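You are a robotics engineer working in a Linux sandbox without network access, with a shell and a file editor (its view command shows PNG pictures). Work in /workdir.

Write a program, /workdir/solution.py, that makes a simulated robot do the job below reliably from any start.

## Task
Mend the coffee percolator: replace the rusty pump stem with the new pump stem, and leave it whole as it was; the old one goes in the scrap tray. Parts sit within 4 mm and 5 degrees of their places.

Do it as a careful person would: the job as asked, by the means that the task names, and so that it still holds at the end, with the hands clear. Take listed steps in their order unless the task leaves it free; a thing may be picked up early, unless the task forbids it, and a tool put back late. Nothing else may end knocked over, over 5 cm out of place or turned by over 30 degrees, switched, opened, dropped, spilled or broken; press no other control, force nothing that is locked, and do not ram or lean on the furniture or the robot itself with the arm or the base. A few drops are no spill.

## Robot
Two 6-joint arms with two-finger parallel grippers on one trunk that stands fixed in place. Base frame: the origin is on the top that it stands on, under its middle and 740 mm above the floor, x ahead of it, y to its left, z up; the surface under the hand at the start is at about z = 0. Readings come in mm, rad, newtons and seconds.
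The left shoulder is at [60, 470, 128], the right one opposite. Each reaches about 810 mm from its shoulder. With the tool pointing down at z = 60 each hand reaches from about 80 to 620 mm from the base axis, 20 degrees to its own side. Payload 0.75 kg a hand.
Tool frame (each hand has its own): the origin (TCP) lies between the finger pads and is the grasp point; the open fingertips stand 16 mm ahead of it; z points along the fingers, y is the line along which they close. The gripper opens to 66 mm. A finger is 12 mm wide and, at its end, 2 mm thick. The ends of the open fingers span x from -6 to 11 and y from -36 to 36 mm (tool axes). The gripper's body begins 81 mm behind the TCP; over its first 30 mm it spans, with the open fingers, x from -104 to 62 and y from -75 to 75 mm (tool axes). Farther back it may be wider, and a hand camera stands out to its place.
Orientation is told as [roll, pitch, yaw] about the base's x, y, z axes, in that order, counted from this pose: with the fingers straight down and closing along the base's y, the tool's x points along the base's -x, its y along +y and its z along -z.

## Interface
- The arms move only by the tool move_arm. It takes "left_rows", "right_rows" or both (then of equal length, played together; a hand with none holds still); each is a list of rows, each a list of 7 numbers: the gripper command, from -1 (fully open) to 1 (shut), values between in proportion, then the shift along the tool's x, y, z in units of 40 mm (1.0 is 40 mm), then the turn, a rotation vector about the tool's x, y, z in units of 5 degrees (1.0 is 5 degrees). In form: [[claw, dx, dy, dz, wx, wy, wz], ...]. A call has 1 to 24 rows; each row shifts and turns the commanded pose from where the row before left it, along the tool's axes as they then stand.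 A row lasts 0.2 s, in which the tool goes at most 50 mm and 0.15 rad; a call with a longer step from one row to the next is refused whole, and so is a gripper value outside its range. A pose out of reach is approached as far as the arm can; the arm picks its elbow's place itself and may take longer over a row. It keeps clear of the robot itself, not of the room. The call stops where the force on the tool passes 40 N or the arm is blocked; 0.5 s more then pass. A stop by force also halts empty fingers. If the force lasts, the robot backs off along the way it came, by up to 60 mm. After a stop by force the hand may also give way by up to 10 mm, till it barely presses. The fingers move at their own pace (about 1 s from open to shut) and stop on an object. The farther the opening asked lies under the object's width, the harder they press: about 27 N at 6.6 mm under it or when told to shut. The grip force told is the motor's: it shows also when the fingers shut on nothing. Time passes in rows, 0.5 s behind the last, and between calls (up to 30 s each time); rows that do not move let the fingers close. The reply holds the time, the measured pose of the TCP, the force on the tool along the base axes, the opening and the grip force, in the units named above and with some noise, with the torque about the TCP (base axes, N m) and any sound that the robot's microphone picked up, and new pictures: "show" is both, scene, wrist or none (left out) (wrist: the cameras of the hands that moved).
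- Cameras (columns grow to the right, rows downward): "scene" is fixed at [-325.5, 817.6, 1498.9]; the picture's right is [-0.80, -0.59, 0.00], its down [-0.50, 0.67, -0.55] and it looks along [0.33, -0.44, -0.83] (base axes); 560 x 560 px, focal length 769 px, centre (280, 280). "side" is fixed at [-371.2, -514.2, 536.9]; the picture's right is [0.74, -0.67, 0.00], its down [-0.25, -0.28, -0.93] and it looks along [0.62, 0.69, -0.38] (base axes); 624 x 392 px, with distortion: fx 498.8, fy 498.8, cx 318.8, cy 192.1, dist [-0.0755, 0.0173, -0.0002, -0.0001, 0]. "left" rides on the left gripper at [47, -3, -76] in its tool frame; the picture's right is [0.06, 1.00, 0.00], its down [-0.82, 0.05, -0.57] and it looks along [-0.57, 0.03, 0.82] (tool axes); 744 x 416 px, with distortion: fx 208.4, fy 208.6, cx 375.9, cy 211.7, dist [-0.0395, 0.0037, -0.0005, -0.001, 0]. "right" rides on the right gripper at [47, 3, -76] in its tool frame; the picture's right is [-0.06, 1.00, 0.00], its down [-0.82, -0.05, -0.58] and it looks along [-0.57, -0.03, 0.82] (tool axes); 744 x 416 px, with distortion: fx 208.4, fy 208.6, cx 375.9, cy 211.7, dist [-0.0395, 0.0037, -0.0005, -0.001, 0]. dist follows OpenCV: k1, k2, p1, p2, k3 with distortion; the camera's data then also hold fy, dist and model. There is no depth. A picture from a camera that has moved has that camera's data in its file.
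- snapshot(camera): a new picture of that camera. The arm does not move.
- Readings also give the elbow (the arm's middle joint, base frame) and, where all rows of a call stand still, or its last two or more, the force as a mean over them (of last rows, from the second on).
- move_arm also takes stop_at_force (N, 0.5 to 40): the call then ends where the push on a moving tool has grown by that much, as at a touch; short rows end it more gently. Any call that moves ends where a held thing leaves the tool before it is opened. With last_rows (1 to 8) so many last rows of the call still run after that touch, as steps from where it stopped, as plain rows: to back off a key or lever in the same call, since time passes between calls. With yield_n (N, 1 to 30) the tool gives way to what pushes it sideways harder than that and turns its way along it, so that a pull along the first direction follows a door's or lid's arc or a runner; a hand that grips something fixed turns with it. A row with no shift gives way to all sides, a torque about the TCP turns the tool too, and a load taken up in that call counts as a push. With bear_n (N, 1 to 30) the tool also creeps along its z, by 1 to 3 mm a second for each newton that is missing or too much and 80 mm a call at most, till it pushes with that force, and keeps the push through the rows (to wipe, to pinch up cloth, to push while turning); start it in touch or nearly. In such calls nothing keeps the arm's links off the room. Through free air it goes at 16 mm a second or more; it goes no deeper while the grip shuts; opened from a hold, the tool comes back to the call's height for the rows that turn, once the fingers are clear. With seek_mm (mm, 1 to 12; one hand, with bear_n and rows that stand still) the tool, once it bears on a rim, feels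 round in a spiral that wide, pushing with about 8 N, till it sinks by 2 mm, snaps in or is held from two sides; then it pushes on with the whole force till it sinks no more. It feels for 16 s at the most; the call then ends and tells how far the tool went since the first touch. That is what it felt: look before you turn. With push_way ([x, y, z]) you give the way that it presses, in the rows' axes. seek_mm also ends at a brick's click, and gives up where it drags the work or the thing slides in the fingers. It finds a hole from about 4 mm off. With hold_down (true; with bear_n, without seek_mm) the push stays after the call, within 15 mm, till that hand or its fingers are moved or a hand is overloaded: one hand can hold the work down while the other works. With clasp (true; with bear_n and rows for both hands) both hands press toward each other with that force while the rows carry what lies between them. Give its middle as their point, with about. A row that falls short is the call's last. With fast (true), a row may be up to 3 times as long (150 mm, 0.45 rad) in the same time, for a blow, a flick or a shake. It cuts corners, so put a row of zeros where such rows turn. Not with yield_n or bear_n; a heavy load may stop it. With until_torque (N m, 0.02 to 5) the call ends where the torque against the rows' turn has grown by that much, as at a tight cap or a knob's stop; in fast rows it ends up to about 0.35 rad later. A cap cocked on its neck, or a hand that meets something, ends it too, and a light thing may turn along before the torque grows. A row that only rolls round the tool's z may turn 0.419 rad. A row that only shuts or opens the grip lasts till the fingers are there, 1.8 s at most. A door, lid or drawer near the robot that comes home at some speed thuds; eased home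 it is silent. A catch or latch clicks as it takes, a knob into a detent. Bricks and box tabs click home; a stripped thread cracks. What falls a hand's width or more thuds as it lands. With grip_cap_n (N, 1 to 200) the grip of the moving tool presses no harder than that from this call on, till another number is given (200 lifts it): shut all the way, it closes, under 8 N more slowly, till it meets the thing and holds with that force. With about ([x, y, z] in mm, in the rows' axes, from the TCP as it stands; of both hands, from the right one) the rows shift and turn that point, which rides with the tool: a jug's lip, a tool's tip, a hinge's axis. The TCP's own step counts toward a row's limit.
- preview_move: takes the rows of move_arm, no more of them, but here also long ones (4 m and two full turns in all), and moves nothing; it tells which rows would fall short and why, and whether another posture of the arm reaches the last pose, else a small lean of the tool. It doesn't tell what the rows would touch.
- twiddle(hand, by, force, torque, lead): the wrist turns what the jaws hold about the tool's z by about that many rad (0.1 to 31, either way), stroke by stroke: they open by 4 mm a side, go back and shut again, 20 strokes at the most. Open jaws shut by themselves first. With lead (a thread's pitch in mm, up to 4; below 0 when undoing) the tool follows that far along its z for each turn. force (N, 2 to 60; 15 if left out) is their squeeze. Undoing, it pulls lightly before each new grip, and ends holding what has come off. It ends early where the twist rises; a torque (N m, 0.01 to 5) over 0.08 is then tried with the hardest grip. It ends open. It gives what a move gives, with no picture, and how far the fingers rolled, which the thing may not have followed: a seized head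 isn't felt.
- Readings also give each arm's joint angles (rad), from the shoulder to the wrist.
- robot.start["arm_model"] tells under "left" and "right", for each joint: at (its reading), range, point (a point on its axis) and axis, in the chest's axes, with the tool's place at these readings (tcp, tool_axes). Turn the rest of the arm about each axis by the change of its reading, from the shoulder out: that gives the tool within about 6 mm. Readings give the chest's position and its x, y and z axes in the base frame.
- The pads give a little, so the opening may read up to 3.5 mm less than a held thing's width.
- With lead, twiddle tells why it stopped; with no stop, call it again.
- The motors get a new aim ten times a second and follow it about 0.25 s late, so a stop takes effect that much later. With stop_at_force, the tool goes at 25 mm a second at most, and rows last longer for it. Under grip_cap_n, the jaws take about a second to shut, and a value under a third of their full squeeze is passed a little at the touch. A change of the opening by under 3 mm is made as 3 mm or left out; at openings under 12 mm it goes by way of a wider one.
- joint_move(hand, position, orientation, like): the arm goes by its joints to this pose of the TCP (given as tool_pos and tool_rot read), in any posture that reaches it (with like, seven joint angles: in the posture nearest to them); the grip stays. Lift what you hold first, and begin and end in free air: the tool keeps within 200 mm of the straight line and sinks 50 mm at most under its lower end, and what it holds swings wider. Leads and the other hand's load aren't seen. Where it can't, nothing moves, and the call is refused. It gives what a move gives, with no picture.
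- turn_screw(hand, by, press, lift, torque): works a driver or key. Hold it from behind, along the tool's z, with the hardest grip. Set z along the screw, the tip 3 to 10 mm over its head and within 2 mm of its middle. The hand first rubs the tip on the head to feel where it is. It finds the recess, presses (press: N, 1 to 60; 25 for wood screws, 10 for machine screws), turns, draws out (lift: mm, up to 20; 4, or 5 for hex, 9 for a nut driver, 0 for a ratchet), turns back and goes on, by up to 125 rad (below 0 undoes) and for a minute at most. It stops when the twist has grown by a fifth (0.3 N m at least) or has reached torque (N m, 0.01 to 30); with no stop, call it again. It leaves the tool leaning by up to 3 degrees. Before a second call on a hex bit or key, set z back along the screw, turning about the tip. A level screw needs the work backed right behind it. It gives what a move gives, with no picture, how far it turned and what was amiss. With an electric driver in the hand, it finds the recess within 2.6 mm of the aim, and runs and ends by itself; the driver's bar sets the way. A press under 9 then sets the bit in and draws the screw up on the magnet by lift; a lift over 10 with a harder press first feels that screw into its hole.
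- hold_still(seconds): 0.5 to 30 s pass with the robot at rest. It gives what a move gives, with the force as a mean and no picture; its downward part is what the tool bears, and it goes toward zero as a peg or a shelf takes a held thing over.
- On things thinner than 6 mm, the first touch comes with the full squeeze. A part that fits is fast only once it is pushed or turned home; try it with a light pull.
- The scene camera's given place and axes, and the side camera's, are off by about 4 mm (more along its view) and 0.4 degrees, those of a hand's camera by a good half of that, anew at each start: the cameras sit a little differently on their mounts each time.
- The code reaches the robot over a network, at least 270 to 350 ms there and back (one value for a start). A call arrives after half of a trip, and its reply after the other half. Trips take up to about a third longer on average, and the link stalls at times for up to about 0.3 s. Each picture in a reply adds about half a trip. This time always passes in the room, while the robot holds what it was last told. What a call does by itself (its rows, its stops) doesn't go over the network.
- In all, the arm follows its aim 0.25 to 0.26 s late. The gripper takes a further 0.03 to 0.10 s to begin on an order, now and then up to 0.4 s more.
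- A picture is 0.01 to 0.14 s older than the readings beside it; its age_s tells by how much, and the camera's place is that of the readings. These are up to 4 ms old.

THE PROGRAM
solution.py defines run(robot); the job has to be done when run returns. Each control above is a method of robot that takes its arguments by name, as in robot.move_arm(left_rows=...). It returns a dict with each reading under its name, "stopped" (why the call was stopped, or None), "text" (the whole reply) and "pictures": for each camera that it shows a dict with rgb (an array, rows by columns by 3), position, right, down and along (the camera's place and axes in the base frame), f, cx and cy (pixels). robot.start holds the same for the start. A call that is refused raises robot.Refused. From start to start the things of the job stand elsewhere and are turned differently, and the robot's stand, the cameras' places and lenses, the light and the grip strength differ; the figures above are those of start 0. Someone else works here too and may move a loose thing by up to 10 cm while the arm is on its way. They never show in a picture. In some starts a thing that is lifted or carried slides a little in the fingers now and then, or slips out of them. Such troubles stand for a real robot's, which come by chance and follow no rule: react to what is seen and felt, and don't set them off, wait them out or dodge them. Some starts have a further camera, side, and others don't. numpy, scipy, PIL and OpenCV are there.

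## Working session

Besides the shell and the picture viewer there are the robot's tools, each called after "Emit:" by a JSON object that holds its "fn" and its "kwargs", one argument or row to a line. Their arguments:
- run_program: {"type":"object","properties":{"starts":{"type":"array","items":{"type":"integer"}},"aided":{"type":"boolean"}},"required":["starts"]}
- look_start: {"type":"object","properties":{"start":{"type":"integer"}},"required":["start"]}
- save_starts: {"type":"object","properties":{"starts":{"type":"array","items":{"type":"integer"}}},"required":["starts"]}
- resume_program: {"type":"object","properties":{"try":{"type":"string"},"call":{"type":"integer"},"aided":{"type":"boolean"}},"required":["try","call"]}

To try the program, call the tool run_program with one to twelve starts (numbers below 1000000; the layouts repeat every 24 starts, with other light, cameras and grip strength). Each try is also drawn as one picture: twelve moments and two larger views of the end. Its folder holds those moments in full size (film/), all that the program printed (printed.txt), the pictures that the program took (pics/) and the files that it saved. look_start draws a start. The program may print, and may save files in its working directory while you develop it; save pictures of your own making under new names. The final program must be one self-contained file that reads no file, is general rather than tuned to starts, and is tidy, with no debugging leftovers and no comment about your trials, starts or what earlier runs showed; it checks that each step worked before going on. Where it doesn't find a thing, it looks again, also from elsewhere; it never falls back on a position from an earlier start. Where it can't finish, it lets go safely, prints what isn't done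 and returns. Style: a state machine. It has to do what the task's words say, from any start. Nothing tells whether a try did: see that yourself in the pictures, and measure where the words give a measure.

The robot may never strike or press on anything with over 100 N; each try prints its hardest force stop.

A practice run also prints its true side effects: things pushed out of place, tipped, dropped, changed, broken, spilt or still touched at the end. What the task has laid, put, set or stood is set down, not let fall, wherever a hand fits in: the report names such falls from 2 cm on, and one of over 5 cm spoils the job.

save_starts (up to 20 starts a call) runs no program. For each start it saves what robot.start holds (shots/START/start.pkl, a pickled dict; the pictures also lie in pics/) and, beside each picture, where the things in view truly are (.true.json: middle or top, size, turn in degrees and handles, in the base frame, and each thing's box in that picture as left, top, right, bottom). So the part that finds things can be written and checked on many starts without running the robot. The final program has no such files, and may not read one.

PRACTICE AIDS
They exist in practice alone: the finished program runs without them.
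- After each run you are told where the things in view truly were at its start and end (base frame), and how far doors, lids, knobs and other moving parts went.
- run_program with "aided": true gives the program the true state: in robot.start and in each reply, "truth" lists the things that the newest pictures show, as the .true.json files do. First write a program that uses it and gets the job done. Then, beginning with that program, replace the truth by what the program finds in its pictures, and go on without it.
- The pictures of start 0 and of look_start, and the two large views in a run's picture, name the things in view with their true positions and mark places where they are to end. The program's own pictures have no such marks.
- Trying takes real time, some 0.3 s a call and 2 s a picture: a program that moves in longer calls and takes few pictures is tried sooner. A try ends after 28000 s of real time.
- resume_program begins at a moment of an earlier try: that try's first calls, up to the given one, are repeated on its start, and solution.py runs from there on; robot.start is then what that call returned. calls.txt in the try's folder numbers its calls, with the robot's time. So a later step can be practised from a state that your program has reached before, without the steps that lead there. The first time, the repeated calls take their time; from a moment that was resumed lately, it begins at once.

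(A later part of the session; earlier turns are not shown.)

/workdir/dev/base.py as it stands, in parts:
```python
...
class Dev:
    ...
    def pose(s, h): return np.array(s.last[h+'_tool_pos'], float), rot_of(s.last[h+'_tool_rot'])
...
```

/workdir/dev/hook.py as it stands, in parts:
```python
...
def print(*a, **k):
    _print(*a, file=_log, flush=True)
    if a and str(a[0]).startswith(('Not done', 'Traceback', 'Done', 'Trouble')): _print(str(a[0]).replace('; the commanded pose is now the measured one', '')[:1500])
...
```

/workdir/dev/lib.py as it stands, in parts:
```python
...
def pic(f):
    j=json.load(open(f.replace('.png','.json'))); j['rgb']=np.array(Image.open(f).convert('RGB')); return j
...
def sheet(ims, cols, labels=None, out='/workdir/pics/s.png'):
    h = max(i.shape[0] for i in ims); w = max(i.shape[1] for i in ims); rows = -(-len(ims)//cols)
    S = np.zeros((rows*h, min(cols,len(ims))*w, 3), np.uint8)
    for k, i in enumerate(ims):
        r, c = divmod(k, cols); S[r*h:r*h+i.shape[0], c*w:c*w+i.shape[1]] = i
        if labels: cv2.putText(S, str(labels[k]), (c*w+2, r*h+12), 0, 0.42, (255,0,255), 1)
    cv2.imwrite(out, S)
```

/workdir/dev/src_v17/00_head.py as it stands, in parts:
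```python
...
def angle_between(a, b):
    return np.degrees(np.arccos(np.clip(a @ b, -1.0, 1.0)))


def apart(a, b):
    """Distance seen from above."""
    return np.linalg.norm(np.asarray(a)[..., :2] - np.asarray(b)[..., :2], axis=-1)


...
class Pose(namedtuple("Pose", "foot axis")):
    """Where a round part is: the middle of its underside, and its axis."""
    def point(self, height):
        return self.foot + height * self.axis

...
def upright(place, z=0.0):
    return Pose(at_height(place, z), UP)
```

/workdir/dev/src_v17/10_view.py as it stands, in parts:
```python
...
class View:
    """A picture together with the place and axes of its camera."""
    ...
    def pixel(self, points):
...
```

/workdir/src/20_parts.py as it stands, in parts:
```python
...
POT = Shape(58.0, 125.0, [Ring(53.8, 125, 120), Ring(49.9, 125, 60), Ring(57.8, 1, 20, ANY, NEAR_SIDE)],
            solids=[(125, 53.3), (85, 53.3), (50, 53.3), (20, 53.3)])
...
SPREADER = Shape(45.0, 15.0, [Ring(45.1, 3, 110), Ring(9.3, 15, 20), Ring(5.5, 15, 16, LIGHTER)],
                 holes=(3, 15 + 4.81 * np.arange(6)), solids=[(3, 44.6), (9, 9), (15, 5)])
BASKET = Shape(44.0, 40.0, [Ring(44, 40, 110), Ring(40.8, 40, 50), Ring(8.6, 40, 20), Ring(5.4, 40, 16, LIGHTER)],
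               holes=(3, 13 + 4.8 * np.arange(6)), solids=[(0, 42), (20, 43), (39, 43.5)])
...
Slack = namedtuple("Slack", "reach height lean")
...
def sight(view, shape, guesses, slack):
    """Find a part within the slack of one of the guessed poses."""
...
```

Emit:
{"fn": "run_program", "kwargs": {
  "starts": [200,201,202,203,204,205,206,207,208,209,210,211]
}}

```text
start 200: the program ran to its end; ended at 416 s after 229 calls; force stops 0; side effects: none; picture: runs/023_start200/film.png
truly, at the start (base frame, mm): percolator pot middle [208.0, -118.0, 63.0], turned -142.0 degrees; pump stem middle [380.0, -94.0, 59.0], turned -78.0 degrees; percolator lid middle [214.0, -113.0, 143.0], turned -142.0 degrees; perc scrap top [278.0, 246.0, 4.0], turned -66.0 degrees; scrap tray middle [278.0, 246.0, 15.0], turned -66.0 degrees; leaflet middle [578.0, 21.0, 133.0], turned -82.0 degrees
truly, at the end (base frame, mm): percolator pot middle [207.0, -118.0, 63.0], turned -141.0 degrees; pump stem middle [212.0, -113.0, 63.0], turned -66.0 degrees; coffee basket middle [212.0, -113.0, 80.0], turned -158.0 degrees; percolator lid middle [212.0, -114.0, 143.0], turned -142.0 degrees; rusty pump stem middle [287.0, 252.0, 63.0], turned -121.0 degrees; perc scrap top [278.0, 246.0, 4.0], turned -66.0 degrees; scrap tray middle [278.0, 246.0, 15.0], turned -66.0 degrees
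Done: the percolator is mended.

start 201: the program ran to its end; ended at 416 s after 223 calls; force stops 0; side effects: none; picture: runs/023_start201/film.png
truly, at the start (base frame, mm): percolator pot middle [214.0, 109.0, 63.0], turned 52.0 degrees; pump stem middle [13.0, 186.0, 59.0], turned 93.0 degrees; percolator lid middle [209.0, 102.0, 143.0], turned 52.0 degrees; perc scrap top [89.0, -206.0, 4.0], turned 97.0 degrees
truly, at the end (base frame, mm): percolator pot middle [214.0, 109.0, 63.0], turned 52.0 degrees; pump stem middle [210.0, 102.0, 63.0], turned 125.0 degrees; percolator lid middle [210.0, 102.0, 143.0], turned 51.0 degrees; rusty pump stem middle [98.0, -213.0, 63.0], turned 66.0 degrees; perc scrap top [89.0, -206.0, 4.0], turned 97.0 degrees
Done: the percolator is mended.

start 202: the program ran to its end; ended at 405 s after 240 calls; force stops 0; side effects: none; picture: runs/023_start202/film.png
truly, at the start (base frame, mm): percolator pot middle [190.0, 54.0, 63.0], turned -106.0 degrees; pump stem middle [339.0, -138.0, 59.0], turned 131.0 degrees; percolator lid middle [192.0, 62.0, 143.0], turned -106.0 degrees; perc scrap top [288.0, 339.0, 4.0], turned -74.0 degrees; scrap tray middle [288.0, 339.0, 15.0], turned -74.0 degrees; leaflet middle [557.0, 192.0, 133.0], turned -96.0 degrees
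truly, at the end (base frame, mm): percolator pot middle [190.0, 55.0, 63.0], turned -106.0 degrees; pump stem middle [193.0, 62.0, 63.0], turned 155.0 degrees; percolator lid middle [193.0, 62.0, 143.0], turned -107.0 degrees; rusty pump stem middle [293.0, 334.0, 63.0], turned -68.0 degrees; perc scrap top [288.0, 339.0, 4.0], turned -74.0 degrees; scrap tray middle [288.0, 339.0, 15.0], turned -74.0 degrees; leaflet middle [557.0, 192.0, 133.0], turned -96.0 degrees
Trouble at FIT: the basket did not find the stem
Done: the percolator is mended.

start 203: the program ran to its end; ended at 396 s after 233 calls; force stops 0; side effects: none; picture: runs/023_start203/film.png
truly, at the start (base frame, mm): percolator pot middle [297.0, -96.0, 63.0], turned -111.0 degrees; pump stem middle [93.0, -59.0, 59.0], turned 10.0 degrees; percolator lid middle [300.0, -89.0, 143.0], turned -111.0 degrees; perc scrap top [157.0, 212.0, 4.0], turned -103.0 degrees; scrap tray middle [157.0, 212.0, 15.0], turned -103.0 degrees; leaflet middle [594.0, -112.0, 133.0], turned -79.0 degrees
truly, at the end (base frame, mm): percolator pot middle [297.0, -96.0, 63.0], turned -111.0 degrees; pump stem middle [298.0, -89.0, 63.0], turned 1.0 degrees; percolator lid middle [299.0, -89.0, 143.0], turned -112.0 degrees; rusty pump stem middle [160.0, 211.0, 63.0], turned -85.0 degrees; perc scrap top [157.0, 212.0, 4.0], turned -103.0 degrees; scrap tray middle [157.0, 212.0, 15.0], turned -103.0 degrees
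Done: the percolator is mended.

start 204: the program ran to its end; ended at 362 s after 207 calls; force stops 0; side effects: none; picture: runs/023_start204/film.png
truly, at the start (base frame, mm): percolator pot middle [174.0, -5.0, 63.0], turned -61.0 degrees; pump stem middle [289.0, -204.0, 59.0], turned 47.0 degrees; percolator lid middle [170.0, 2.0, 143.0], turned -61.0 degrees; perc scrap top [195.0, 229.0, 4.0], turned -78.0 degrees; scrap tray middle [195.0, 229.0, 15.0], turned -78.0 degrees; leaflet middle [610.0, -157.0, 133.0], turned -102.0 degrees
truly, at the end (base frame, mm): percolator pot middle [174.0, -5.0, 63.0], turned -62.0 degrees; percolator lid middle [171.0, 2.0, 143.0], turned -62.0 degrees; rusty pump stem middle [200.0, 228.0, 63.0], turned -48.0 degrees; perc scrap top [195.0, 229.0, 4.0], turned -78.0 degrees; scrap tray middle [195.0, 229.0, 15.0], turned -78.0 degrees
Done: the percolator is mended.

start 205: the program ran to its end; ended at 377 s after 227 calls; force stops 0; side effects: none; picture: runs/023_start205/film.png
truly, at the start (base frame, mm): percolator pot middle [127.0, 192.0, 63.0], turned -114.0 degrees; pump stem middle [272.0, 157.0, 59.0], turned -152.0 degrees; percolator lid middle [130.0, 199.0, 143.0], turned -114.0 degrees; perc scrap top [357.0, 306.0, 4.0], turned -68.0 degrees; scrap tray middle [357.0, 306.0, 15.0], turned -68.0 degrees
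truly, at the end (base frame, mm): percolator pot middle [127.0, 192.0, 63.0], turned -114.0 degrees; pump stem middle [130.0, 199.0, 63.0], turned 169.0 degrees; percolator lid middle [130.0, 199.0, 143.0], turned -117.0 degrees; rusty pump stem middle [361.0, 307.0, 63.0], turned -69.0 degrees; perc scrap top [357.0, 306.0, 4.0], turned -68.0 degrees; scrap tray middle [357.0, 306.0, 15.0], turned -68.0 degrees
Trouble at FIT: the lid rests on something
Done: the percolator is mended.

start 206: the program ran to its end; ended at 438 s after 245 calls; force stops 0; side effects: none; picture: runs/023_start206/film.png
truly, at the start (base frame, mm): percolator pot middle [364.0, -76.0, 63.0], turned -100.0 degrees; pump stem middle [159.0, -133.0, 59.0], turned 50.0 degrees; percolator lid middle [365.0, -68.0, 143.0], turned -100.0 degrees; perc scrap top [353.0, 164.0, 4.0], turned -83.0 degrees; scrap tray middle [353.0, 164.0, 15.0], turned -83.0 degrees; leaflet middle [616.0, -69.0, 133.0], turned -91.0 degrees
truly, at the end (base frame, mm): percolator pot middle [364.0, -76.0, 63.0], turned -100.0 degrees; pump stem middle [365.0, -69.0, 63.0], turned 32.0 degrees; coffee spreader middle [365.0, -68.0, 108.0], turned -94.0 degrees; percolator lid middle [366.0, -68.0, 143.0], turned -100.0 degrees; rusty pump stem middle [359.0, 162.0, 63.0], turned -55.0 degrees; perc scrap top [353.0, 164.0, 4.0], turned -83.0 degrees; scrap tray middle [353.0, 164.0, 15.0], turned -83.0 degrees
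Trouble at FIT: the lid rests on something
Done: the percolator is mended.

start 207: the program ran to its end; ended at 391 s after 225 calls; force stops 0; side effects: none; picture: runs/023_start207/film.png
truly, at the start (base frame, mm): percolator pot middle [115.0, -162.0, 63.0], turned -89.0 degrees; pump stem middle [264.0, -160.0, 59.0], turned -176.0 degrees; percolator lid middle [115.0, -154.0, 143.0], turned -89.0 degrees; perc scrap top [167.0, 145.0, 4.0], turned -62.0 degrees
truly, at the end (base frame, mm): percolator pot middle [115.0, -162.0, 63.0], turned -89.0 degrees; pump stem middle [114.0, -155.0, 63.0], turned -112.0 degrees; coffee basket middle [113.0, -155.0, 80.0], turned -93.0 degrees; coffee spreader middle [115.0, -154.0, 108.0], turned -91.0 degrees; percolator lid middle [115.0, -154.0, 143.0], turned -89.0 degrees; rusty pump stem middle [169.0, 155.0, 63.0], turned -96.0 degrees; perc scrap top [167.0, 145.0, 4.0], turned -62.0 degrees
Done: the percolator is mended.

start 208: the program ran to its end; ended at 389 s after 220 calls; force stops 0; side effects: none; picture: runs/023_start208/film.png
truly, at the start (base frame, mm): percolator pot middle [212.0, -33.0, 63.0], turned -73.0 degrees; pump stem middle [213.0, -217.0, 59.0], turned 96.0 degrees; percolator lid middle [210.0, -25.0, 143.0], turned -73.0 degrees; perc scrap top [312.0, 193.0, 4.0], turned -79.0 degrees; scrap tray middle [312.0, 193.0, 15.0], turned -79.0 degrees; leaflet middle [635.0, -138.0, 133.0], turned -100.0 degrees
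truly, at the end (base frame, mm): percolator pot middle [212.0, -33.0, 63.0], turned -73.0 degrees; pump stem middle [211.0, -26.0, 63.0], turned 112.0 degrees; coffee basket middle [210.0, -25.0, 80.0], turned -74.0 degrees; coffee spreader middle [211.0, -27.0, 108.0], turned -74.0 degrees; percolator lid middle [210.0, -26.0, 143.0], turned -74.0 degrees; rusty pump stem middle [311.0, 186.0, 63.0], turned -47.0 degrees; perc scrap top [312.0, 193.0, 4.0], turned -79.0 degrees; scrap tray middle [312.0, 193.0, 15.0], turned -79.0 degrees
Trouble at TAKE: the lid is not where it was
Done: the percolator is mended.

start 209: the program ran to its end; ended at 390 s after 219 calls; force stops 0; side effects: none; picture: runs/023_start209/film.png
truly, at the start (base frame, mm): percolator pot middle [210.0, 33.0, 63.0], turned -95.0 degrees; pump stem middle [387.0, -72.0, 59.0], turned 86.0 degrees; percolator lid middle [211.0, 41.0, 143.0], turned -95.0 degrees; perc scrap top [237.0, 315.0, 4.0], turned -80.0 degrees; scrap tray middle [237.0, 315.0, 15.0], turned -80.0 degrees; leaflet middle [607.0, 10.0, 133.0], turned -87.0 degrees
truly, at the end (base frame, mm): percolator pot middle [210.0, 33.0, 63.0], turned -95.0 degrees; pump stem middle [212.0, 40.0, 63.0], turned 109.0 degrees; percolator lid middle [212.0, 41.0, 143.0], turned -95.0 degrees; rusty pump stem middle [238.0, 310.0, 63.0], turned -62.0 degrees; perc scrap top [237.0, 315.0, 4.0], turned -80.0 degrees; scrap tray middle [237.0, 315.0, 15.0], turned -80.0 degrees
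Trouble at TAKE: the basket is not where it was
Done: the percolator is mended.

start 210: the program ran to its end; ended at 425 s after 243 calls; force stops 0; side effects: none; picture: runs/023_start210/film.png
truly, at the start (base frame, mm): percolator pot middle [170.0, -10.0, 63.0], turned -133.0 degrees; pump stem middle [379.0, -106.0, 59.0], turned -177.0 degrees; percolator lid middle [176.0, -4.0, 143.0], turned -133.0 degrees; perc scrap top [141.0, 244.0, 4.0], turned -81.0 degrees; leaflet middle [545.0, 23.0, 133.0], turned -87.0 degrees; scrap tray middle [141.0, 244.0, 15.0], turned -81.0 degrees
truly, at the end (base frame, mm): percolator pot middle [170.0, -10.0, 63.0], turned -134.0 degrees; pump stem middle [176.0, -4.0, 63.0], turned 169.0 degrees; coffee basket middle [176.0, -4.0, 80.0], turned -139.0 degrees; coffee spreader middle [176.0, -5.0, 108.0], turned -138.0 degrees; percolator lid middle [175.0, -4.0, 143.0], turned -136.0 degrees; rusty pump stem middle [148.0, 239.0, 63.0], turned -126.0 degrees; perc scrap top [141.0, 244.0, 4.0], turned -81.0 degrees; scrap tray middle [141.0, 244.0, 15.0], turned -81.0 degrees
Trouble at TAKE: the right arm stopped in row 7 (right hand): the held thing left the tool; the commanded pose is now the measured one
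Trouble at FIT: the lid rests on something
Done: the percolator is mended.

start 211: the program ran to its end; ended at 374 s after 209 calls; force stops 0; side effects: none; picture: runs/023_start211/film.png
truly, at the start (base frame, mm): percolator pot middle [253.0, 4.0, 63.0], turned -74.0 degrees; pump stem middle [294.0, -183.0, 59.0], turned -4.0 degrees; percolator lid middle [250.0, 12.0, 143.0], turned -74.0 degrees; perc scrap top [165.0, 250.0, 4.0], turned -90.0 degrees; scrap tray middle [165.0, 250.0, 15.0], turned -90.0 degrees; leaflet middle [554.0, 50.0, 133.0], turned -107.0 degrees
truly, at the end (base frame, mm): percolator pot middle [252.0, 4.0, 63.0], turned -74.0 degrees; pump stem middle [250.0, 14.0, 63.0], turned 13.0 degrees; percolator lid middle [251.0, 11.0, 143.0], turned -74.0 degrees; rusty pump stem middle [167.0, 247.0, 63.0], turned -75.0 degrees; perc scrap top [165.0, 250.0, 4.0], turned -90.0 degrees; scrap tray middle [165.0, 250.0, 15.0], turned -90.0 degrees
Done: the percolator is mended.
```

```bash
cd /workdir; cat src/*.py | cmp - solution.py && echo "solution.py = final build"; md5sum solution.py; ls runs | tail -13; ls runs/023_start204 runs/023_start204/film; cat runs/023_start204/printed.txt
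```

```text
solution.py = final build
f4c714bed86f5073a94839ebb7b9ebf4  solution.py
022_start86
023_start200
023_start201
023_start202
023_start203
023_start204
023_start205
023_start206
023_start207
023_start208
023_start209
023_start210
023_start211
runs/023_start204:
calls.txt
film
film.png
pics
printed.txt
solution.py

runs/023_start204/film:
00_0s.png
01_26s.png
02_44s.png
03_68s.png
04_88s.png
05_113s.png
06_135s.png
07_172s.png
08_202s.png
09_255s.png
10_305s.png
11_362s.png
Done: the percolator is mended.
```

View /workdir/runs/023_start204/film.png

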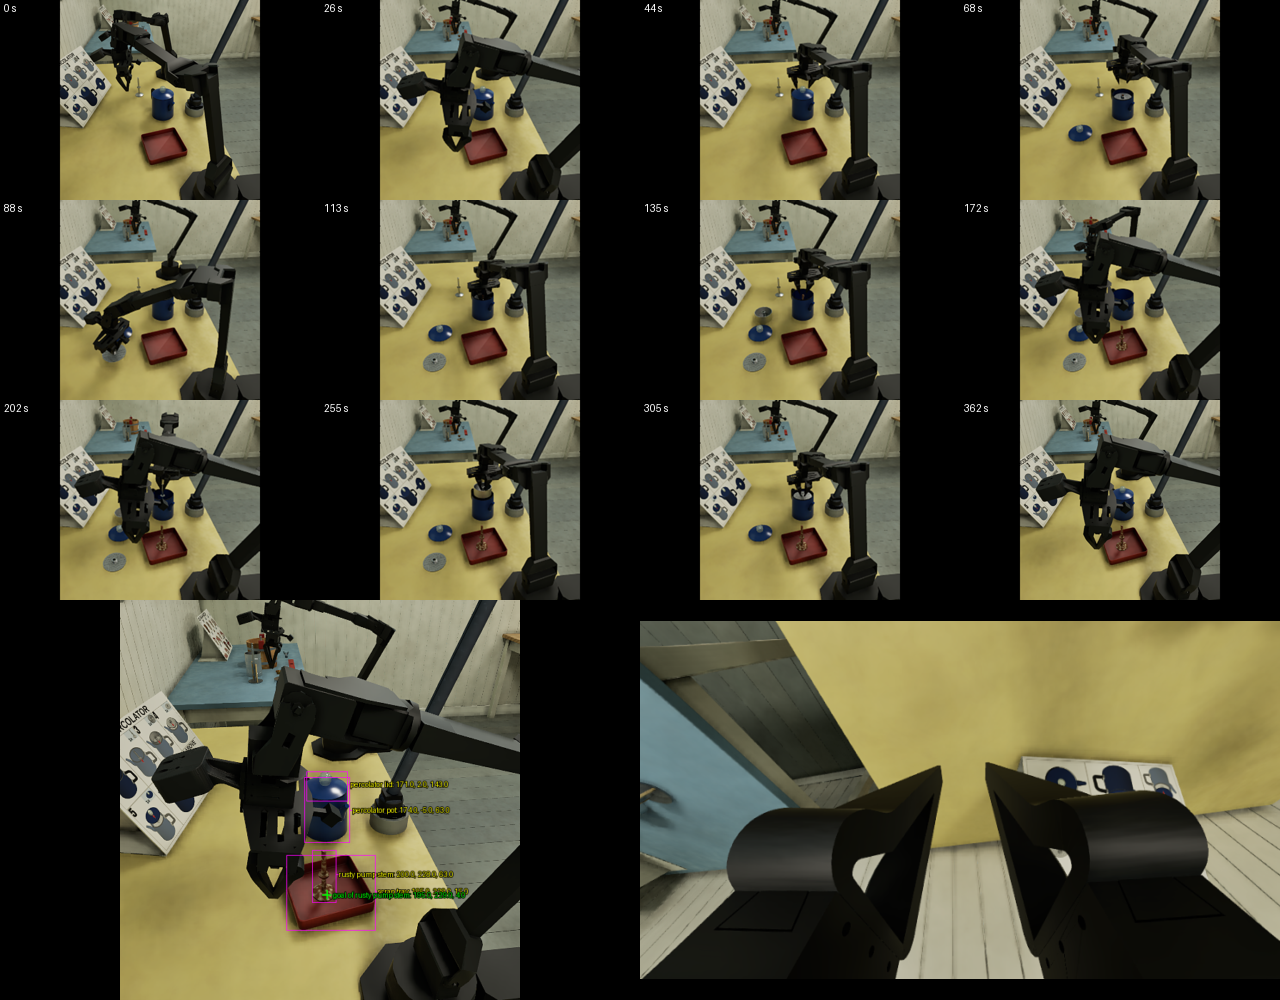

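```bash
cd /workdir; ls runs/023_start204/pics | head -12; ls runs/023_start204/pics | wc -l; ls runs/023_start204/pics | grep -c true; tail -22 runs/023_start204/calls.txt | cut -c1-200; ls runs/023_start204/pics | tail -8
```

```text
000_left.json
000_left.png
000_right.json
000_right.png
000_scene.json
000_scene.png
000_side.json
000_side.png
001_left.json
001_left.png
002_right.json
002_right.png
124
0
186 326.0 s move_arm
187 327.1 s move_arm
188 328.1 s move_arm
189 329.7 s move_arm
190 332.9 s move_arm
191 334.0 s move_arm
192 337.0 s move_arm
193 338.8 s move_arm
194 339.9 s move_arm
195 343.2 s move_arm
196 344.2 s move_arm
197 346.4 s move_arm
198 347.5 s move_arm
199 348.5 s move_arm
200 349.5 s move_arm
201 350.5 s move_arm
202 351.6 s move_arm
203 354.0 s move_arm
204 355.4 s move_arm
205 357.2 s move_arm
206 358.2 s move_arm
207 362.2 s move_arm
226_left.json
226_left.png
229_left.json
229_left.png
232_left.json
232_left.png
242_left.json
242_left.png
```

Emit:
{"fn": "run_program", "kwargs": {
  "starts": [212,213,214,215,216,217,218,219,220,221,222,223]
}}

```text
start 212: the program ran to its end; ended at 359 s after 212 calls; force stops 0; side effects: none; picture: runs/024_start212/film.png
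truly, at the start (base frame, mm): percolator pot middle [297.0, 27.0, 63.0], turned -148.0 degrees; pump stem middle [424.0, -163.0, 59.0], turned 103.0 degrees; percolator lid middle [304.0, 31.0, 143.0], turned -148.0 degrees; perc scrap top [263.0, 247.0, 4.0], turned -107.0 degrees; scrap tray middle [263.0, 247.0, 15.0], turned -107.0 degrees; leaflet middle [639.0, -141.0, 133.0], turned -98.0 degrees
truly, at the end (base frame, mm): percolator pot middle [297.0, 27.0, 63.0], turned -148.0 degrees; pump stem middle [304.0, 32.0, 63.0], turned 127.0 degrees; percolator lid middle [305.0, 30.0, 143.0], turned -148.0 degrees; rusty pump stem middle [264.0, 244.0, 63.0], turned -138.0 degrees; perc scrap top [263.0, 247.0, 4.0], turned -107.0 degrees; scrap tray middle [263.0, 247.0, 15.0], turned -107.0 degrees
Done: the percolator is mended.

start 213: the program ran to its end; ended at 374 s after 216 calls; force stops 0; side effects: none; picture: runs/024_start213/film.png
truly, at the start (base frame, mm): percolator pot middle [143.0, -20.0, 63.0], turned -88.0 degrees; pump stem middle [283.0, -200.0, 59.0], turned 56.0 degrees; percolator lid middle [143.0, -12.0, 143.0], turned -88.0 degrees; perc scrap top [268.0, 254.0, 4.0], turned -103.0 degrees; scrap tray middle [268.0, 254.0, 15.0], turned -103.0 degrees; leaflet middle [533.0, 84.0, 133.0], turned -93.0 degrees
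truly, at the end (base frame, mm): percolator pot middle [143.0, -20.0, 63.0], turned -88.0 degrees; pump stem middle [143.0, -12.0, 63.0], turned 84.0 degrees; percolator lid middle [143.0, -10.0, 143.0], turned -89.0 degrees; rusty pump stem middle [268.0, 250.0, 63.0], turned -55.0 degrees; perc scrap top [268.0, 254.0, 4.0], turned -103.0 degrees; scrap tray middle [268.0, 254.0, 15.0], turned -103.0 degrees
Done: the percolator is mended.

start 214: the program ran to its end; ended at 399 s after 235 calls; force stops 0; side effects: none; picture: runs/024_start214/film.png
truly, at the start (base frame, mm): percolator pot middle [203.0, 50.0, 63.0], turned -61.0 degrees; pump stem middle [238.0, -122.0, 59.0], turned -102.0 degrees; percolator lid middle [199.0, 57.0, 143.0], turned -61.0 degrees; perc scrap top [242.0, 263.0, 4.0], turned -87.0 degrees; scrap tray middle [242.0, 263.0, 15.0], turned -87.0 degrees; leaflet middle [572.0, 121.0, 133.0], turned -72.0 degrees
truly, at the end (base frame, mm): percolator pot middle [203.0, 50.0, 63.0], turned -61.0 degrees; pump stem middle [200.0, 58.0, 63.0], turned -91.0 degrees; percolator lid middle [199.0, 57.0, 143.0], turned -61.0 degrees; rusty pump stem middle [246.0, 264.0, 63.0], turned -31.0 degrees; perc scrap top [242.0, 263.0, 4.0], turned -87.0 degrees; scrap tray middle [242.0, 263.0, 15.0], turned -87.0 degrees
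Trouble at FIT: the basket did not find the stem
Done: the percolator is mended.

start 215: the program ran to its end; ended at 387 s after 221 calls; force stops 0; side effects: none; picture: runs/024_start215/film.png
truly, at the start (base frame, mm): percolator pot middle [178.0, -63.0, 63.0], turned -77.0 degrees; pump stem middle [345.0, -13.0, 59.0], turned -101.0 degrees; percolator lid middle [176.0, -55.0, 143.0], turned -77.0 degrees; perc scrap top [183.0, 198.0, 4.0], turned -102.0 degrees; leaflet middle [524.0, 46.0, 133.0], turned -81.0 degrees; scrap tray middle [183.0, 198.0, 15.0], turned -102.0 degrees
truly, at the end (base frame, mm): percolator pot middle [178.0, -63.0, 63.0], turned -77.0 degrees; pump stem middle [177.0, -55.0, 63.0], turned -96.0 degrees; coffee basket middle [177.0, -55.0, 80.0], turned -73.0 degrees; percolator lid middle [176.0, -55.0, 143.0], turned -79.0 degrees; rusty pump stem middle [184.0, 190.0, 63.0], turned -64.0 degrees; perc scrap top [183.0, 198.0, 4.0], turned -102.0 degrees; scrap tray middle [183.0, 198.0, 15.0], turned -102.0 degrees
Done: the percolator is mended.

start 216: the program ran to its end; ended at 395 s after 227 calls; force stops 0; side effects: none; picture: runs/024_start216/film.png
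truly, at the start (base frame, mm): percolator pot middle [225.0, -14.0, 63.0], turned -22.0 degrees; pump stem middle [336.0, -171.0, 59.0], turned 172.0 degrees; percolator lid middle [218.0, -11.0, 143.0], turned -22.0 degrees; perc scrap top [129.0, 211.0, 4.0], turned -89.0 degrees; leaflet middle [515.0, 109.0, 133.0], turned -93.0 degrees; scrap tray middle [129.0, 211.0, 15.0], turned -89.0 degrees
truly, at the end (base frame, mm): percolator pot middle [225.0, -14.0, 63.0], turned -22.0 degrees; pump stem middle [218.0, -10.0, 63.0], turned -162.0 degrees; percolator lid middle [217.0, -11.0, 143.0], turned -29.0 degrees; rusty pump stem middle [135.0, 207.0, 63.0], turned -30.0 degrees; perc scrap top [129.0, 211.0, 4.0], turned -89.0 degrees; scrap tray middle [129.0, 211.0, 15.0], turned -89.0 degrees
Trouble at TAKE: the right arm stopped in row 9 (right hand): the held thing left the tool; the commanded pose is now the measured one
Done: the percolator is mended.

start 217: the program ran to its end; ended at 369 s after 214 calls; force stops 0; side effects: none; picture: runs/024_start217/film.png
truly, at the start (base frame, mm): percolator pot middle [142.0, -75.0, 63.0], turned -81.0 degrees; pump stem middle [347.0, -188.0, 59.0], turned 172.0 degrees; percolator lid middle [141.0, -67.0, 143.0], turned -81.0 degrees; perc scrap top [161.0, 190.0, 4.0], turned -92.0 degrees; scrap tray middle [161.0, 190.0, 15.0], turned -92.0 degrees; leaflet middle [586.0, 97.0, 133.0], turned -100.0 degrees
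truly, at the end (base frame, mm): percolator pot middle [142.0, -76.0, 63.0], turned -81.0 degrees; pump stem middle [141.0, -66.0, 63.0], turned -149.0 degrees; coffee basket middle [142.0, -66.0, 80.0], turned -78.0 degrees; percolator lid middle [141.0, -67.0, 143.0], turned -79.0 degrees; rusty pump stem middle [160.0, 184.0, 63.0], turned -84.0 degrees; perc scrap top [161.0, 190.0, 4.0], turned -92.0 degrees; scrap tray middle [161.0, 190.0, 15.0], turned -92.0 degrees
Done: the percolator is mended.

start 218: the program ran to its end; ended at 397 s after 229 calls; force stops 0; side effects: none; picture: runs/024_start218/film.png
truly, at the start (base frame, mm): percolator pot middle [290.0, 9.0, 63.0], turned -130.0 degrees; pump stem middle [284.0, -158.0, 59.0], turned 2.0 degrees; percolator lid middle [295.0, 15.0, 143.0], turned -130.0 degrees; perc scrap top [372.0, 236.0, 4.0], turned -76.0 degrees; scrap tray middle [372.0, 236.0, 15.0], turned -76.0 degrees; leaflet middle [650.0, -19.0, 133.0], turned -107.0 degrees
truly, at the end (base frame, mm): percolator pot middle [291.0, 9.0, 63.0], turned -130.0 degrees; pump stem middle [296.0, 15.0, 63.0], turned 12.0 degrees; percolator lid middle [296.0, 15.0, 143.0], turned -124.0 degrees; rusty pump stem middle [374.0, 231.0, 63.0], turned -106.0 degrees; perc scrap top [372.0, 236.0, 4.0], turned -76.0 degrees; scrap tray middle [372.0, 236.0, 15.0], turned -76.0 degrees
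Done: the percolator is mended.

start 219: the program ran to its end; ended at 380 s after 222 calls; force stops 0; side effects: none; picture: runs/024_start219/film.png
truly, at the start (base frame, mm): percolator pot middle [176.0, -33.0, 63.0], turned -100.0 degrees; pump stem middle [363.0, -29.0, 59.0], turned 134.0 degrees; percolator lid middle [178.0, -25.0, 143.0], turned -100.0 degrees; perc scrap top [237.0, 257.0, 4.0], turned -113.0 degrees; scrap tray middle [237.0, 257.0, 15.0], turned -113.0 degrees; leaflet middle [592.0, 45.0, 133.0], turned -107.0 degrees
truly, at the end (base frame, mm): percolator pot middle [176.0, -33.0, 63.0], turned -100.0 degrees; pump stem middle [178.0, -25.0, 63.0], turned 153.0 degrees; percolator lid middle [179.0, -25.0, 143.0], turned -100.0 degrees; rusty pump stem middle [240.0, 254.0, 63.0], turned -70.0 degrees; perc scrap top [237.0, 257.0, 4.0], turned -113.0 degrees; scrap tray middle [237.0, 257.0, 15.0], turned -113.0 degrees
Done: the percolator is mended.

start 220: the program ran to its end; ended at 467 s after 264 calls; force stops 0; side effects: none; picture: runs/024_start220/film.png
truly, at the start (base frame, mm): percolator pot middle [157.0, 3.0, 63.0], turned -87.0 degrees; pump stem middle [302.0, -144.0, 59.0], turned -168.0 degrees; percolator lid middle [156.0, 11.0, 143.0], turned -87.0 degrees; perc scrap top [212.0, 247.0, 4.0], turned -88.0 degrees; scrap tray middle [212.0, 247.0, 15.0], turned -88.0 degrees; leaflet middle [628.0, 129.0, 133.0], turned -73.0 degrees
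truly, at the end (base frame, mm): percolator pot middle [158.0, 2.0, 63.0], turned -87.0 degrees; pump stem middle [158.0, 11.0, 63.0], turned -163.0 degrees; percolator lid middle [157.0, 10.0, 143.0], turned -87.0 degrees; rusty pump stem middle [221.0, 244.0, 63.0], turned -63.0 degrees; perc scrap top [212.0, 247.0, 4.0], turned -88.0 degrees; scrap tray middle [212.0, 247.0, 15.0], turned -88.0 degrees
Trouble at INSPECT: the basket sits 2.6 mm off
Trouble at FIT: the spreader did not find the stem
Done: the percolator is mended.

start 221: the program ran to its end; ended at 379 s after 217 calls; force stops 0; side effects: none; picture: runs/024_start221/film.png
truly, at the start (base frame, mm): percolator pot middle [173.0, -4.0, 63.0], turned -157.0 degrees; pump stem middle [195.0, -265.0, 59.0], turned -178.0 degrees; percolator lid middle [180.0, 0.0, 143.0], turned -157.0 degrees; perc scrap top [94.0, 231.0, 4.0], turned -99.0 degrees; leaflet middle [461.0, 59.0, 133.0], turned -99.0 degrees; scrap tray middle [94.0, 231.0, 15.0], turned -99.0 degrees
truly, at the end (base frame, mm): percolator pot middle [173.0, -3.0, 63.0], turned -157.0 degrees; pump stem middle [180.0, -1.0, 63.0], turned -159.0 degrees; percolator lid middle [180.0, 0.0, 143.0], turned -157.0 degrees; rusty pump stem middle [86.0, 227.0, 63.0], turned -163.0 degrees; perc scrap top [94.0, 231.0, 4.0], turned -99.0 degrees; scrap tray middle [94.0, 231.0, 15.0], turned -99.0 degrees
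Done: the percolator is mended.

start 222: the program ran to its end; ended at 429 s after 245 calls; force stops 0; side effects: none; picture: runs/024_start222/film.png
truly, at the start (base frame, mm): percolator pot middle [289.0, -121.0, 63.0], turned -80.0 degrees; pump stem middle [142.0, -46.0, 59.0], turned 29.0 degrees; percolator lid middle [288.0, -113.0, 143.0], turned -80.0 degrees; perc scrap top [288.0, 205.0, 4.0], turned -99.0 degrees; scrap tray middle [288.0, 205.0, 15.0], turned -99.0 degrees; leaflet middle [532.0, 110.0, 133.0], turned -91.0 degrees
truly, at the end (base frame, mm): percolator pot middle [289.0, -122.0, 63.0], turned -80.0 degrees; pump stem middle [288.0, -114.0, 63.0], turned 44.0 degrees; coffee basket middle [288.0, -115.0, 80.0], turned -79.0 degrees; percolator lid middle [288.0, -113.0, 143.0], turned -77.0 degrees; rusty pump stem middle [287.0, 197.0, 63.0], turned -36.0 degrees; perc scrap top [288.0, 205.0, 4.0], turned -99.0 degrees; scrap tray middle [288.0, 205.0, 15.0], turned -99.0 degrees
Trouble at TAKE: the lid is not where it was
Done: the percolator is mended.

start 223: the program ran to its end; ended at 367 s after 213 calls; force stops 0; side effects: none; picture: runs/024_start223/film.png
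truly, at the start (base frame, mm): percolator pot middle [158.0, 189.0, 63.0], turned -43.0 degrees; pump stem middle [233.0, 14.0, 59.0], turned -30.0 degrees; percolator lid middle [152.0, 195.0, 143.0], turned -43.0 degrees; perc scrap top [287.0, 425.0, 4.0], turned -110.0 degrees; scrap tray middle [287.0, 425.0, 15.0], turned -110.0 degrees; leaflet middle [420.0, 44.0, 133.0], turned -92.0 degrees
truly, at the end (base frame, mm): percolator pot middle [158.0, 190.0, 63.0], turned -43.0 degrees; pump stem middle [153.0, 194.0, 63.0], turned -26.0 degrees; percolator lid middle [152.0, 195.0, 143.0], turned -43.0 degrees; rusty pump stem middle [289.0, 425.0, 63.0], turned 12.0 degrees; perc scrap top [287.0, 425.0, 4.0], turned -110.0 degrees; scrap tray middle [287.0, 425.0, 15.0], turned -110.0 degrees
Done: the percolator is mended.
```

```bash
cd /workdir; cat > dev/verify.py <<'EOF'
import sys; sys.path.insert(0,'/workdir/dev')
from lib import *
from multiprocessing import Pool
# true pot axis = lid middle at the start, as reported by the runs
AX={200:(214,-113),201:(209,102),202:(192,62),203:(300,-89),204:(170,2),205:(130,199),206:(365,-68),207:(115,-154),208:(210,-25),209:(211,41),210:(176,-4),211:(250,12),
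212:(304,31),213:(143,-12),214:(199,57),215:(176,-55),216:(218,-11),217:(141,-67),218:(295,15),219:(178,-25),220:(156,11),221:(180,0),222:(288,-113),223:(152,195)}
def one(d):
    s=int(d[-3:]); ax=np.array([*AX[s],0.]); out={}
    files=[f for f in sorted(glob.glob(d+'/pics/*.png')) if 'left' in f or 'right' in f]
    todo=[('spreader',SPREADER,100),('basket',BASKET,60)]
    for f in files[::-1][:len(files)//2]:
        if not todo: break
        v=View(pic(f))
        if apart(v.position,ax)>130 or v.position[2]<215: continue
        rim=sight(v,POT,[upright(ax)],Slack(30,8,5))
        if rim.support<0.7 or rim.points<120: continue
        name,shape,z=todo[0]
        p=sight(v,shape,[Pose(rim.pose.point(z),rim.pose.axis)],Slack(8,3,3))
        if p.support<0.65 or p.holes<60: continue
        dlt=p.pose.point(shape.height/2)-rim.pose.point(z+shape.height/2); h=dlt@rim.pose.axis
        if abs(h)>6: continue
        px=v.pixel(rim.pose.point(120)); c=np.clip(px.astype(int),(90,90),(654,326))
        im=(np.clip(v.rgb,0,1)**0.7*255).astype(np.uint8)[c[1]-90:c[1]+90,c[0]-90:c[0]+90,::-1]
        out[name]=(np.linalg.norm(dlt-h*rim.pose.axis),h,angle_between(p.pose.axis,rim.pose.axis),os.path.basename(f),im); todo.pop(0)
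    return s,out
if __name__=='__main__':
    R=Pool(4).map(one,sorted(glob.glob('/workdir/runs/023_*')+glob.glob('/workdir/runs/024_*')))
    ims,lab=[],[]
    for s,o in R:
        print(s,' | '.join(f"{k} off {o[k][0]:.1f} dz {o[k][1]:+.1f} lean {o[k][2]:.1f} {o[k][3]}" if k in o else k+' NOT MEASURED' for k in ('basket','spreader')))
        for k in ('basket','spreader'):
            ims.append(o[k][4] if k in o else np.zeros((180,180,3),np.uint8)); lab.append(f'{s} {k}')
    sheet(ims,8,lab,'/workdir/pics/verify.png')
EOF
OMP_NUM_THREADS=1 timeout 550 python3 dev/verify.py
python3 - <<'EOF'
import numpy as np
# start: (pot0, lid0, pot1, stem1, lid1) copied from the true reports
T={200:((208,-118),(214,-113),(207,-118),(212,-113),(212,-114)),201:((214,109),(209,102),(214,109),(210,102),(210,102)),202:((190,54),(192,62),(190,55),(193,62),(193,62)),
203:((297,-96),(300,-89),(297,-96),(298,-89),(299,-89)),204:((174,-5),(170,2),(174,-5),None,(171,2)),205:((127,192),(130,199),(127,192),(130,199),(130,199)),
206:((364,-76),(365,-68),(364,-76),(365,-69),(366,-68)),207:((115,-162),(115,-154),(115,-162),(114,-155),(115,-154)),208:((212,-33),(210,-25),(212,-33),(211,-26),(210,-26)),
209:((210,33),(211,41),(210,33),(212,40),(212,41)),210:((170,-10),(176,-4),(170,-10),(176,-4),(175,-4)),211:((253,4),(250,12),(252,4),(250,14),(251,11)),
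212:((297,27),(304,31),(297,27),(304,32),(305,30)),213:((143,-20),(143,-12),(143,-20),(143,-12),(143,-10)),214:((203,50),(199,57),(203,50),(200,58),(199,57)),
215:((178,-63),(176,-55),(178,-63),(177,-55),(176,-55)),216:((225,-14),(218,-11),(225,-14),(218,-10),(217,-11)),217:((142,-75),(141,-67),(142,-76),(141,-66),(141,-67)),
218:((290,9),(295,15),(291,9),(296,15),(296,15)),219:((176,-33),(178,-25),(176,-33),(178,-25),(179,-25)),220:((157,3),(156,11),(158,2),(158,11),(157,10)),
221:((173,-4),(180,0),(173,-3),(180,-1),(180,0)),222:((289,-121),(288,-113),(289,-122),(288,-114),(288,-113)),223:((158,189),(152,195),(158,190),(153,194),(152,195))}
st,li,po=[],[],[]
for p0,l0,p1,s1,l1 in T.values():
    ax=np.add(l0,np.subtract(p1,p0)); po.append(np.hypot(*np.subtract(p1,p0))); li.append(np.hypot(*(l1-ax)))
    if s1: st.append(np.hypot(*(s1-ax)))
print('true max offsets: stem %.1f lid %.1f; pot moved %.1f'%(max(st),max(li),max(po)))
EOF
```

```text
200 basket NOT MEASURED | spreader off 1.1 dz +0.7 lean 0.2 238_right.png
201 basket off 1.3 dz +0.4 lean 0.3 199_left.png | spreader off 0.5 dz +0.3 lean 0.1 230_left.png
202 basket NOT MEASURED | spreader off 1.1 dz +0.2 lean 0.2 249_left.png
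203 basket off 1.2 dz +0.0 lean 0.2 205_right.png | spreader off 1.8 dz -0.1 lean 0.2 237_right.png
204 basket off 1.7 dz +0.2 lean 0.3 182_left.png | spreader off 1.4 dz +0.2 lean 0.2 213_left.png
205 basket off 0.3 dz +0.0 lean 0.3 176_left.png | spreader off 1.1 dz +0.0 lean 0.2 208_left.png
206 basket NOT MEASURED | spreader off 0.5 dz +0.3 lean 0.2 232_right.png
207 basket off 2.1 dz +0.0 lean 0.2 202_right.png | spreader off 0.7 dz -0.1 lean 0.2 233_right.png
208 basket NOT MEASURED | spreader off 1.4 dz +0.2 lean 0.2 218_right.png
209 basket off 0.6 dz +0.3 lean 0.3 198_left.png | spreader off 0.4 dz +0.2 lean 0.2 228_left.png
210 basket NOT MEASURED | spreader off 0.6 dz -0.1 lean 0.2 213_right.png
211 basket NOT MEASURED | spreader off 0.9 dz +0.2 lean 0.1 210_left.png
212 basket NOT MEASURED | spreader off 0.9 dz +0.2 lean 0.2 218_left.png
213 basket off 0.5 dz +0.3 lean 0.3 186_right.png | spreader off 1.0 dz +0.3 lean 0.3 218_right.png
214 basket NOT MEASURED | spreader off 0.6 dz +0.6 lean 0.3 242_left.png
215 basket NOT MEASURED | spreader off 1.1 dz +0.1 lean 0.2 225_right.png
216 basket NOT MEASURED | spreader off 0.5 dz +0.2 lean 0.2 217_right.png
217 basket NOT MEASURED | spreader off 1.5 dz -0.0 lean 0.2 219_right.png
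218 basket NOT MEASURED | spreader off 1.3 dz +0.0 lean 0.2 231_left.png
219 basket off 0.9 dz -0.0 lean 0.2 184_right.png | spreader off 1.0 dz -0.1 lean 0.2 224_right.png
220 basket off 2.2 dz +0.6 lean 0.3 186_right.png | spreader off 0.8 dz +0.6 lean 0.1 272_left.png
221 basket NOT MEASURED | spreader off 0.7 dz +0.6 lean 0.1 223_left.png
222 basket NOT MEASURED | spreader off 0.9 dz +0.3 lean 0.2 248_right.png
223 basket off 1.5 dz +1.0 lean 0.4 183_left.png | spreader off 0.8 dz +1.1 lean 0.2 218_left.png
true max offsets: stem 2.2 lid 2.2; pot moved 1.4
```

```bash
cd /workdir; cat > /tmp/t.py <<'EOF'
import sys; sys.path.insert(0,'/workdir/dev')
from verify import *
for d,top in (('/workdir/runs/024_start212',218),('/workdir/runs/024_start221',223),('/workdir/runs/024_start220',272)):
    s=int(d[-3:]); ax=np.array([*AX[s],0.]); print(s)
    for f in sorted(glob.glob(d+'/pics/*.png')):
        n=int(os.path.basename(f)[:3])
        if not(top-(95 if s==220 else 45)<=n<top) or not('left' in f or 'right' in f): continue
        v=View(pic(f))
        if apart(v.position,ax)>160: continue
        rim=sight(v,POT,[upright(ax)],Slack(30,8,5))
        p=sight(v,BASKET,[Pose(rim.pose.point(60),rim.pose.axis)],Slack(8,3,3))
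        print(' ',os.path.basename(f),'cam z %.0f apart %.0f'%(v.position[2],apart(v.position,ax)),'rim %.2f %d'%(rim.support,rim.points),'basket %.2f h %d'%(p.support,p.holes))
EOF
OMP_NUM_THREADS=1 python3 /tmp/t.py
```

```text
212
  186_left.png cam z 211 apart 56 rim 0.82 164 basket 0.80 h 152
  202_left.png cam z 248 apart 60 rim 0.58 116 basket 0.38 h 11
  206_left.png cam z 222 apart 56 rim 0.69 138 basket 0.36 h 11
221
  187_left.png cam z 212 apart 65 rim 0.76 151 basket 0.82 h 138
  203_left.png cam z 254 apart 66 rim 0.48 92 basket 0.36 h 8
  205_left.png cam z 253 apart 81 rim 0.63 126 basket 0.55 h 55
  207_left.png cam z 252 apart 81 rim 0.58 117 basket 0.45 h 36
  213_left.png cam z 225 apart 63 rim 0.66 131 basket 0.36 h 9
220
  182_left.png cam z 218 apart 67 rim 0.81 161 basket 0.84 h 144
  186_right.png cam z 253 apart 49 rim 0.88 137 basket 0.93 h 171
  189_right.png cam z 204 apart 59 rim 0.80 158 basket 0.83 h 151
  191_right.png cam z 191 apart 63 rim 0.81 161 basket 0.78 h 139
  200_right.png cam z 255 apart 63 rim 0.65 130 basket 0.33 h 22
  202_right.png cam z 258 apart 64 rim 0.67 133 basket 0.36 h 17
  206_right.png cam z 244 apart 67 rim 0.60 120 basket 0.33 h 24
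  221_right.png cam z 212 apart 68 rim 0.80 160 basket 0.87 h 142
  238_left.png cam z 252 apart 53 rim 0.66 124 basket 0.48 h 30
  241_left.png cam z 232 apart 60 rim 0.68 134 basket 0.37 h 16
  252_left.png cam z 244 apart 60 rim 0.62 117 basket 0.44 h 7
  254_left.png cam z 246 apart 58 rim 0.62 116 basket 0.44 h 17
  259_left.png cam z 230 apart 60 rim 0.70 140 basket 0.41 h 9
```

```bash
cd /workdir; sed -i 's/v.position\[2\]<215/v.position[2]<(215 if len(todo)==2 else 195)/' dev/verify.py; OMP_NUM_THREADS=1 timeout 570 python3 dev/verify.py
```

```text
200 basket off 1.4 dz +0.7 lean 0.3 202_right.png | spreader off 1.1 dz +0.7 lean 0.2 238_right.png
201 basket off 1.3 dz +0.4 lean 0.3 199_left.png | spreader off 0.5 dz +0.3 lean 0.1 230_left.png
202 basket off 0.7 dz +0.0 lean 0.3 211_right.png | spreader off 1.1 dz +0.2 lean 0.2 249_left.png
203 basket off 1.2 dz +0.0 lean 0.2 205_right.png | spreader off 1.8 dz -0.1 lean 0.2 237_right.png
204 basket off 1.7 dz +0.2 lean 0.3 182_left.png | spreader off 1.4 dz +0.2 lean 0.2 213_left.png
205 basket off 0.3 dz +0.0 lean 0.3 176_left.png | spreader off 1.1 dz +0.0 lean 0.2 208_left.png
206 basket off 0.3 dz +0.4 lean 0.3 199_right.png | spreader off 0.5 dz +0.3 lean 0.2 232_right.png
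207 basket off 2.1 dz +0.0 lean 0.2 202_right.png | spreader off 0.7 dz -0.1 lean 0.2 233_right.png
208 basket off 0.7 dz +0.4 lean 0.3 187_right.png | spreader off 1.4 dz +0.2 lean 0.2 218_right.png
209 basket off 0.6 dz +0.3 lean 0.3 198_left.png | spreader off 0.4 dz +0.2 lean 0.2 228_left.png
210 basket off 1.0 dz +0.1 lean 0.2 180_right.png | spreader off 0.6 dz -0.1 lean 0.2 213_right.png
211 basket off 0.6 dz +0.3 lean 0.2 178_left.png | spreader off 0.9 dz +0.2 lean 0.1 210_left.png
212 basket off 1.9 dz +0.3 lean 0.3 186_left.png | spreader off 0.9 dz +0.2 lean 0.2 218_left.png
213 basket off 0.5 dz +0.3 lean 0.3 186_right.png | spreader off 1.0 dz +0.3 lean 0.3 218_right.png
214 basket off 2.2 dz +0.2 lean 0.3 205_right.png | spreader off 0.6 dz +0.6 lean 0.3 242_left.png
215 basket off 1.5 dz +0.2 lean 0.2 194_right.png | spreader off 1.1 dz +0.1 lean 0.2 225_right.png
216 basket off 0.1 dz +0.2 lean 0.3 183_right.png | spreader off 0.5 dz +0.2 lean 0.2 217_right.png
217 basket off 2.1 dz +0.0 lean 0.3 183_right.png | spreader off 1.5 dz -0.0 lean 0.2 219_right.png
218 basket off 0.3 dz +0.1 lean 0.2 199_left.png | spreader off 1.3 dz +0.0 lean 0.2 231_left.png
219 basket off 0.9 dz -0.0 lean 0.2 184_right.png | spreader off 1.0 dz -0.1 lean 0.2 224_right.png
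220 basket off 1.5 dz +0.2 lean 0.2 221_right.png | spreader off 0.8 dz +0.6 lean 0.1 272_left.png
221 basket off 1.8 dz +0.5 lean 0.4 187_left.png | spreader off 0.7 dz +0.6 lean 0.1 223_left.png
222 basket off 1.8 dz +0.3 lean 0.2 213_right.png | spreader off 0.9 dz +0.3 lean 0.2 248_right.png
223 basket off 1.5 dz +1.0 lean 0.4 183_left.png | spreader off 0.8 dz +1.1 lean 0.2 218_left.png
```

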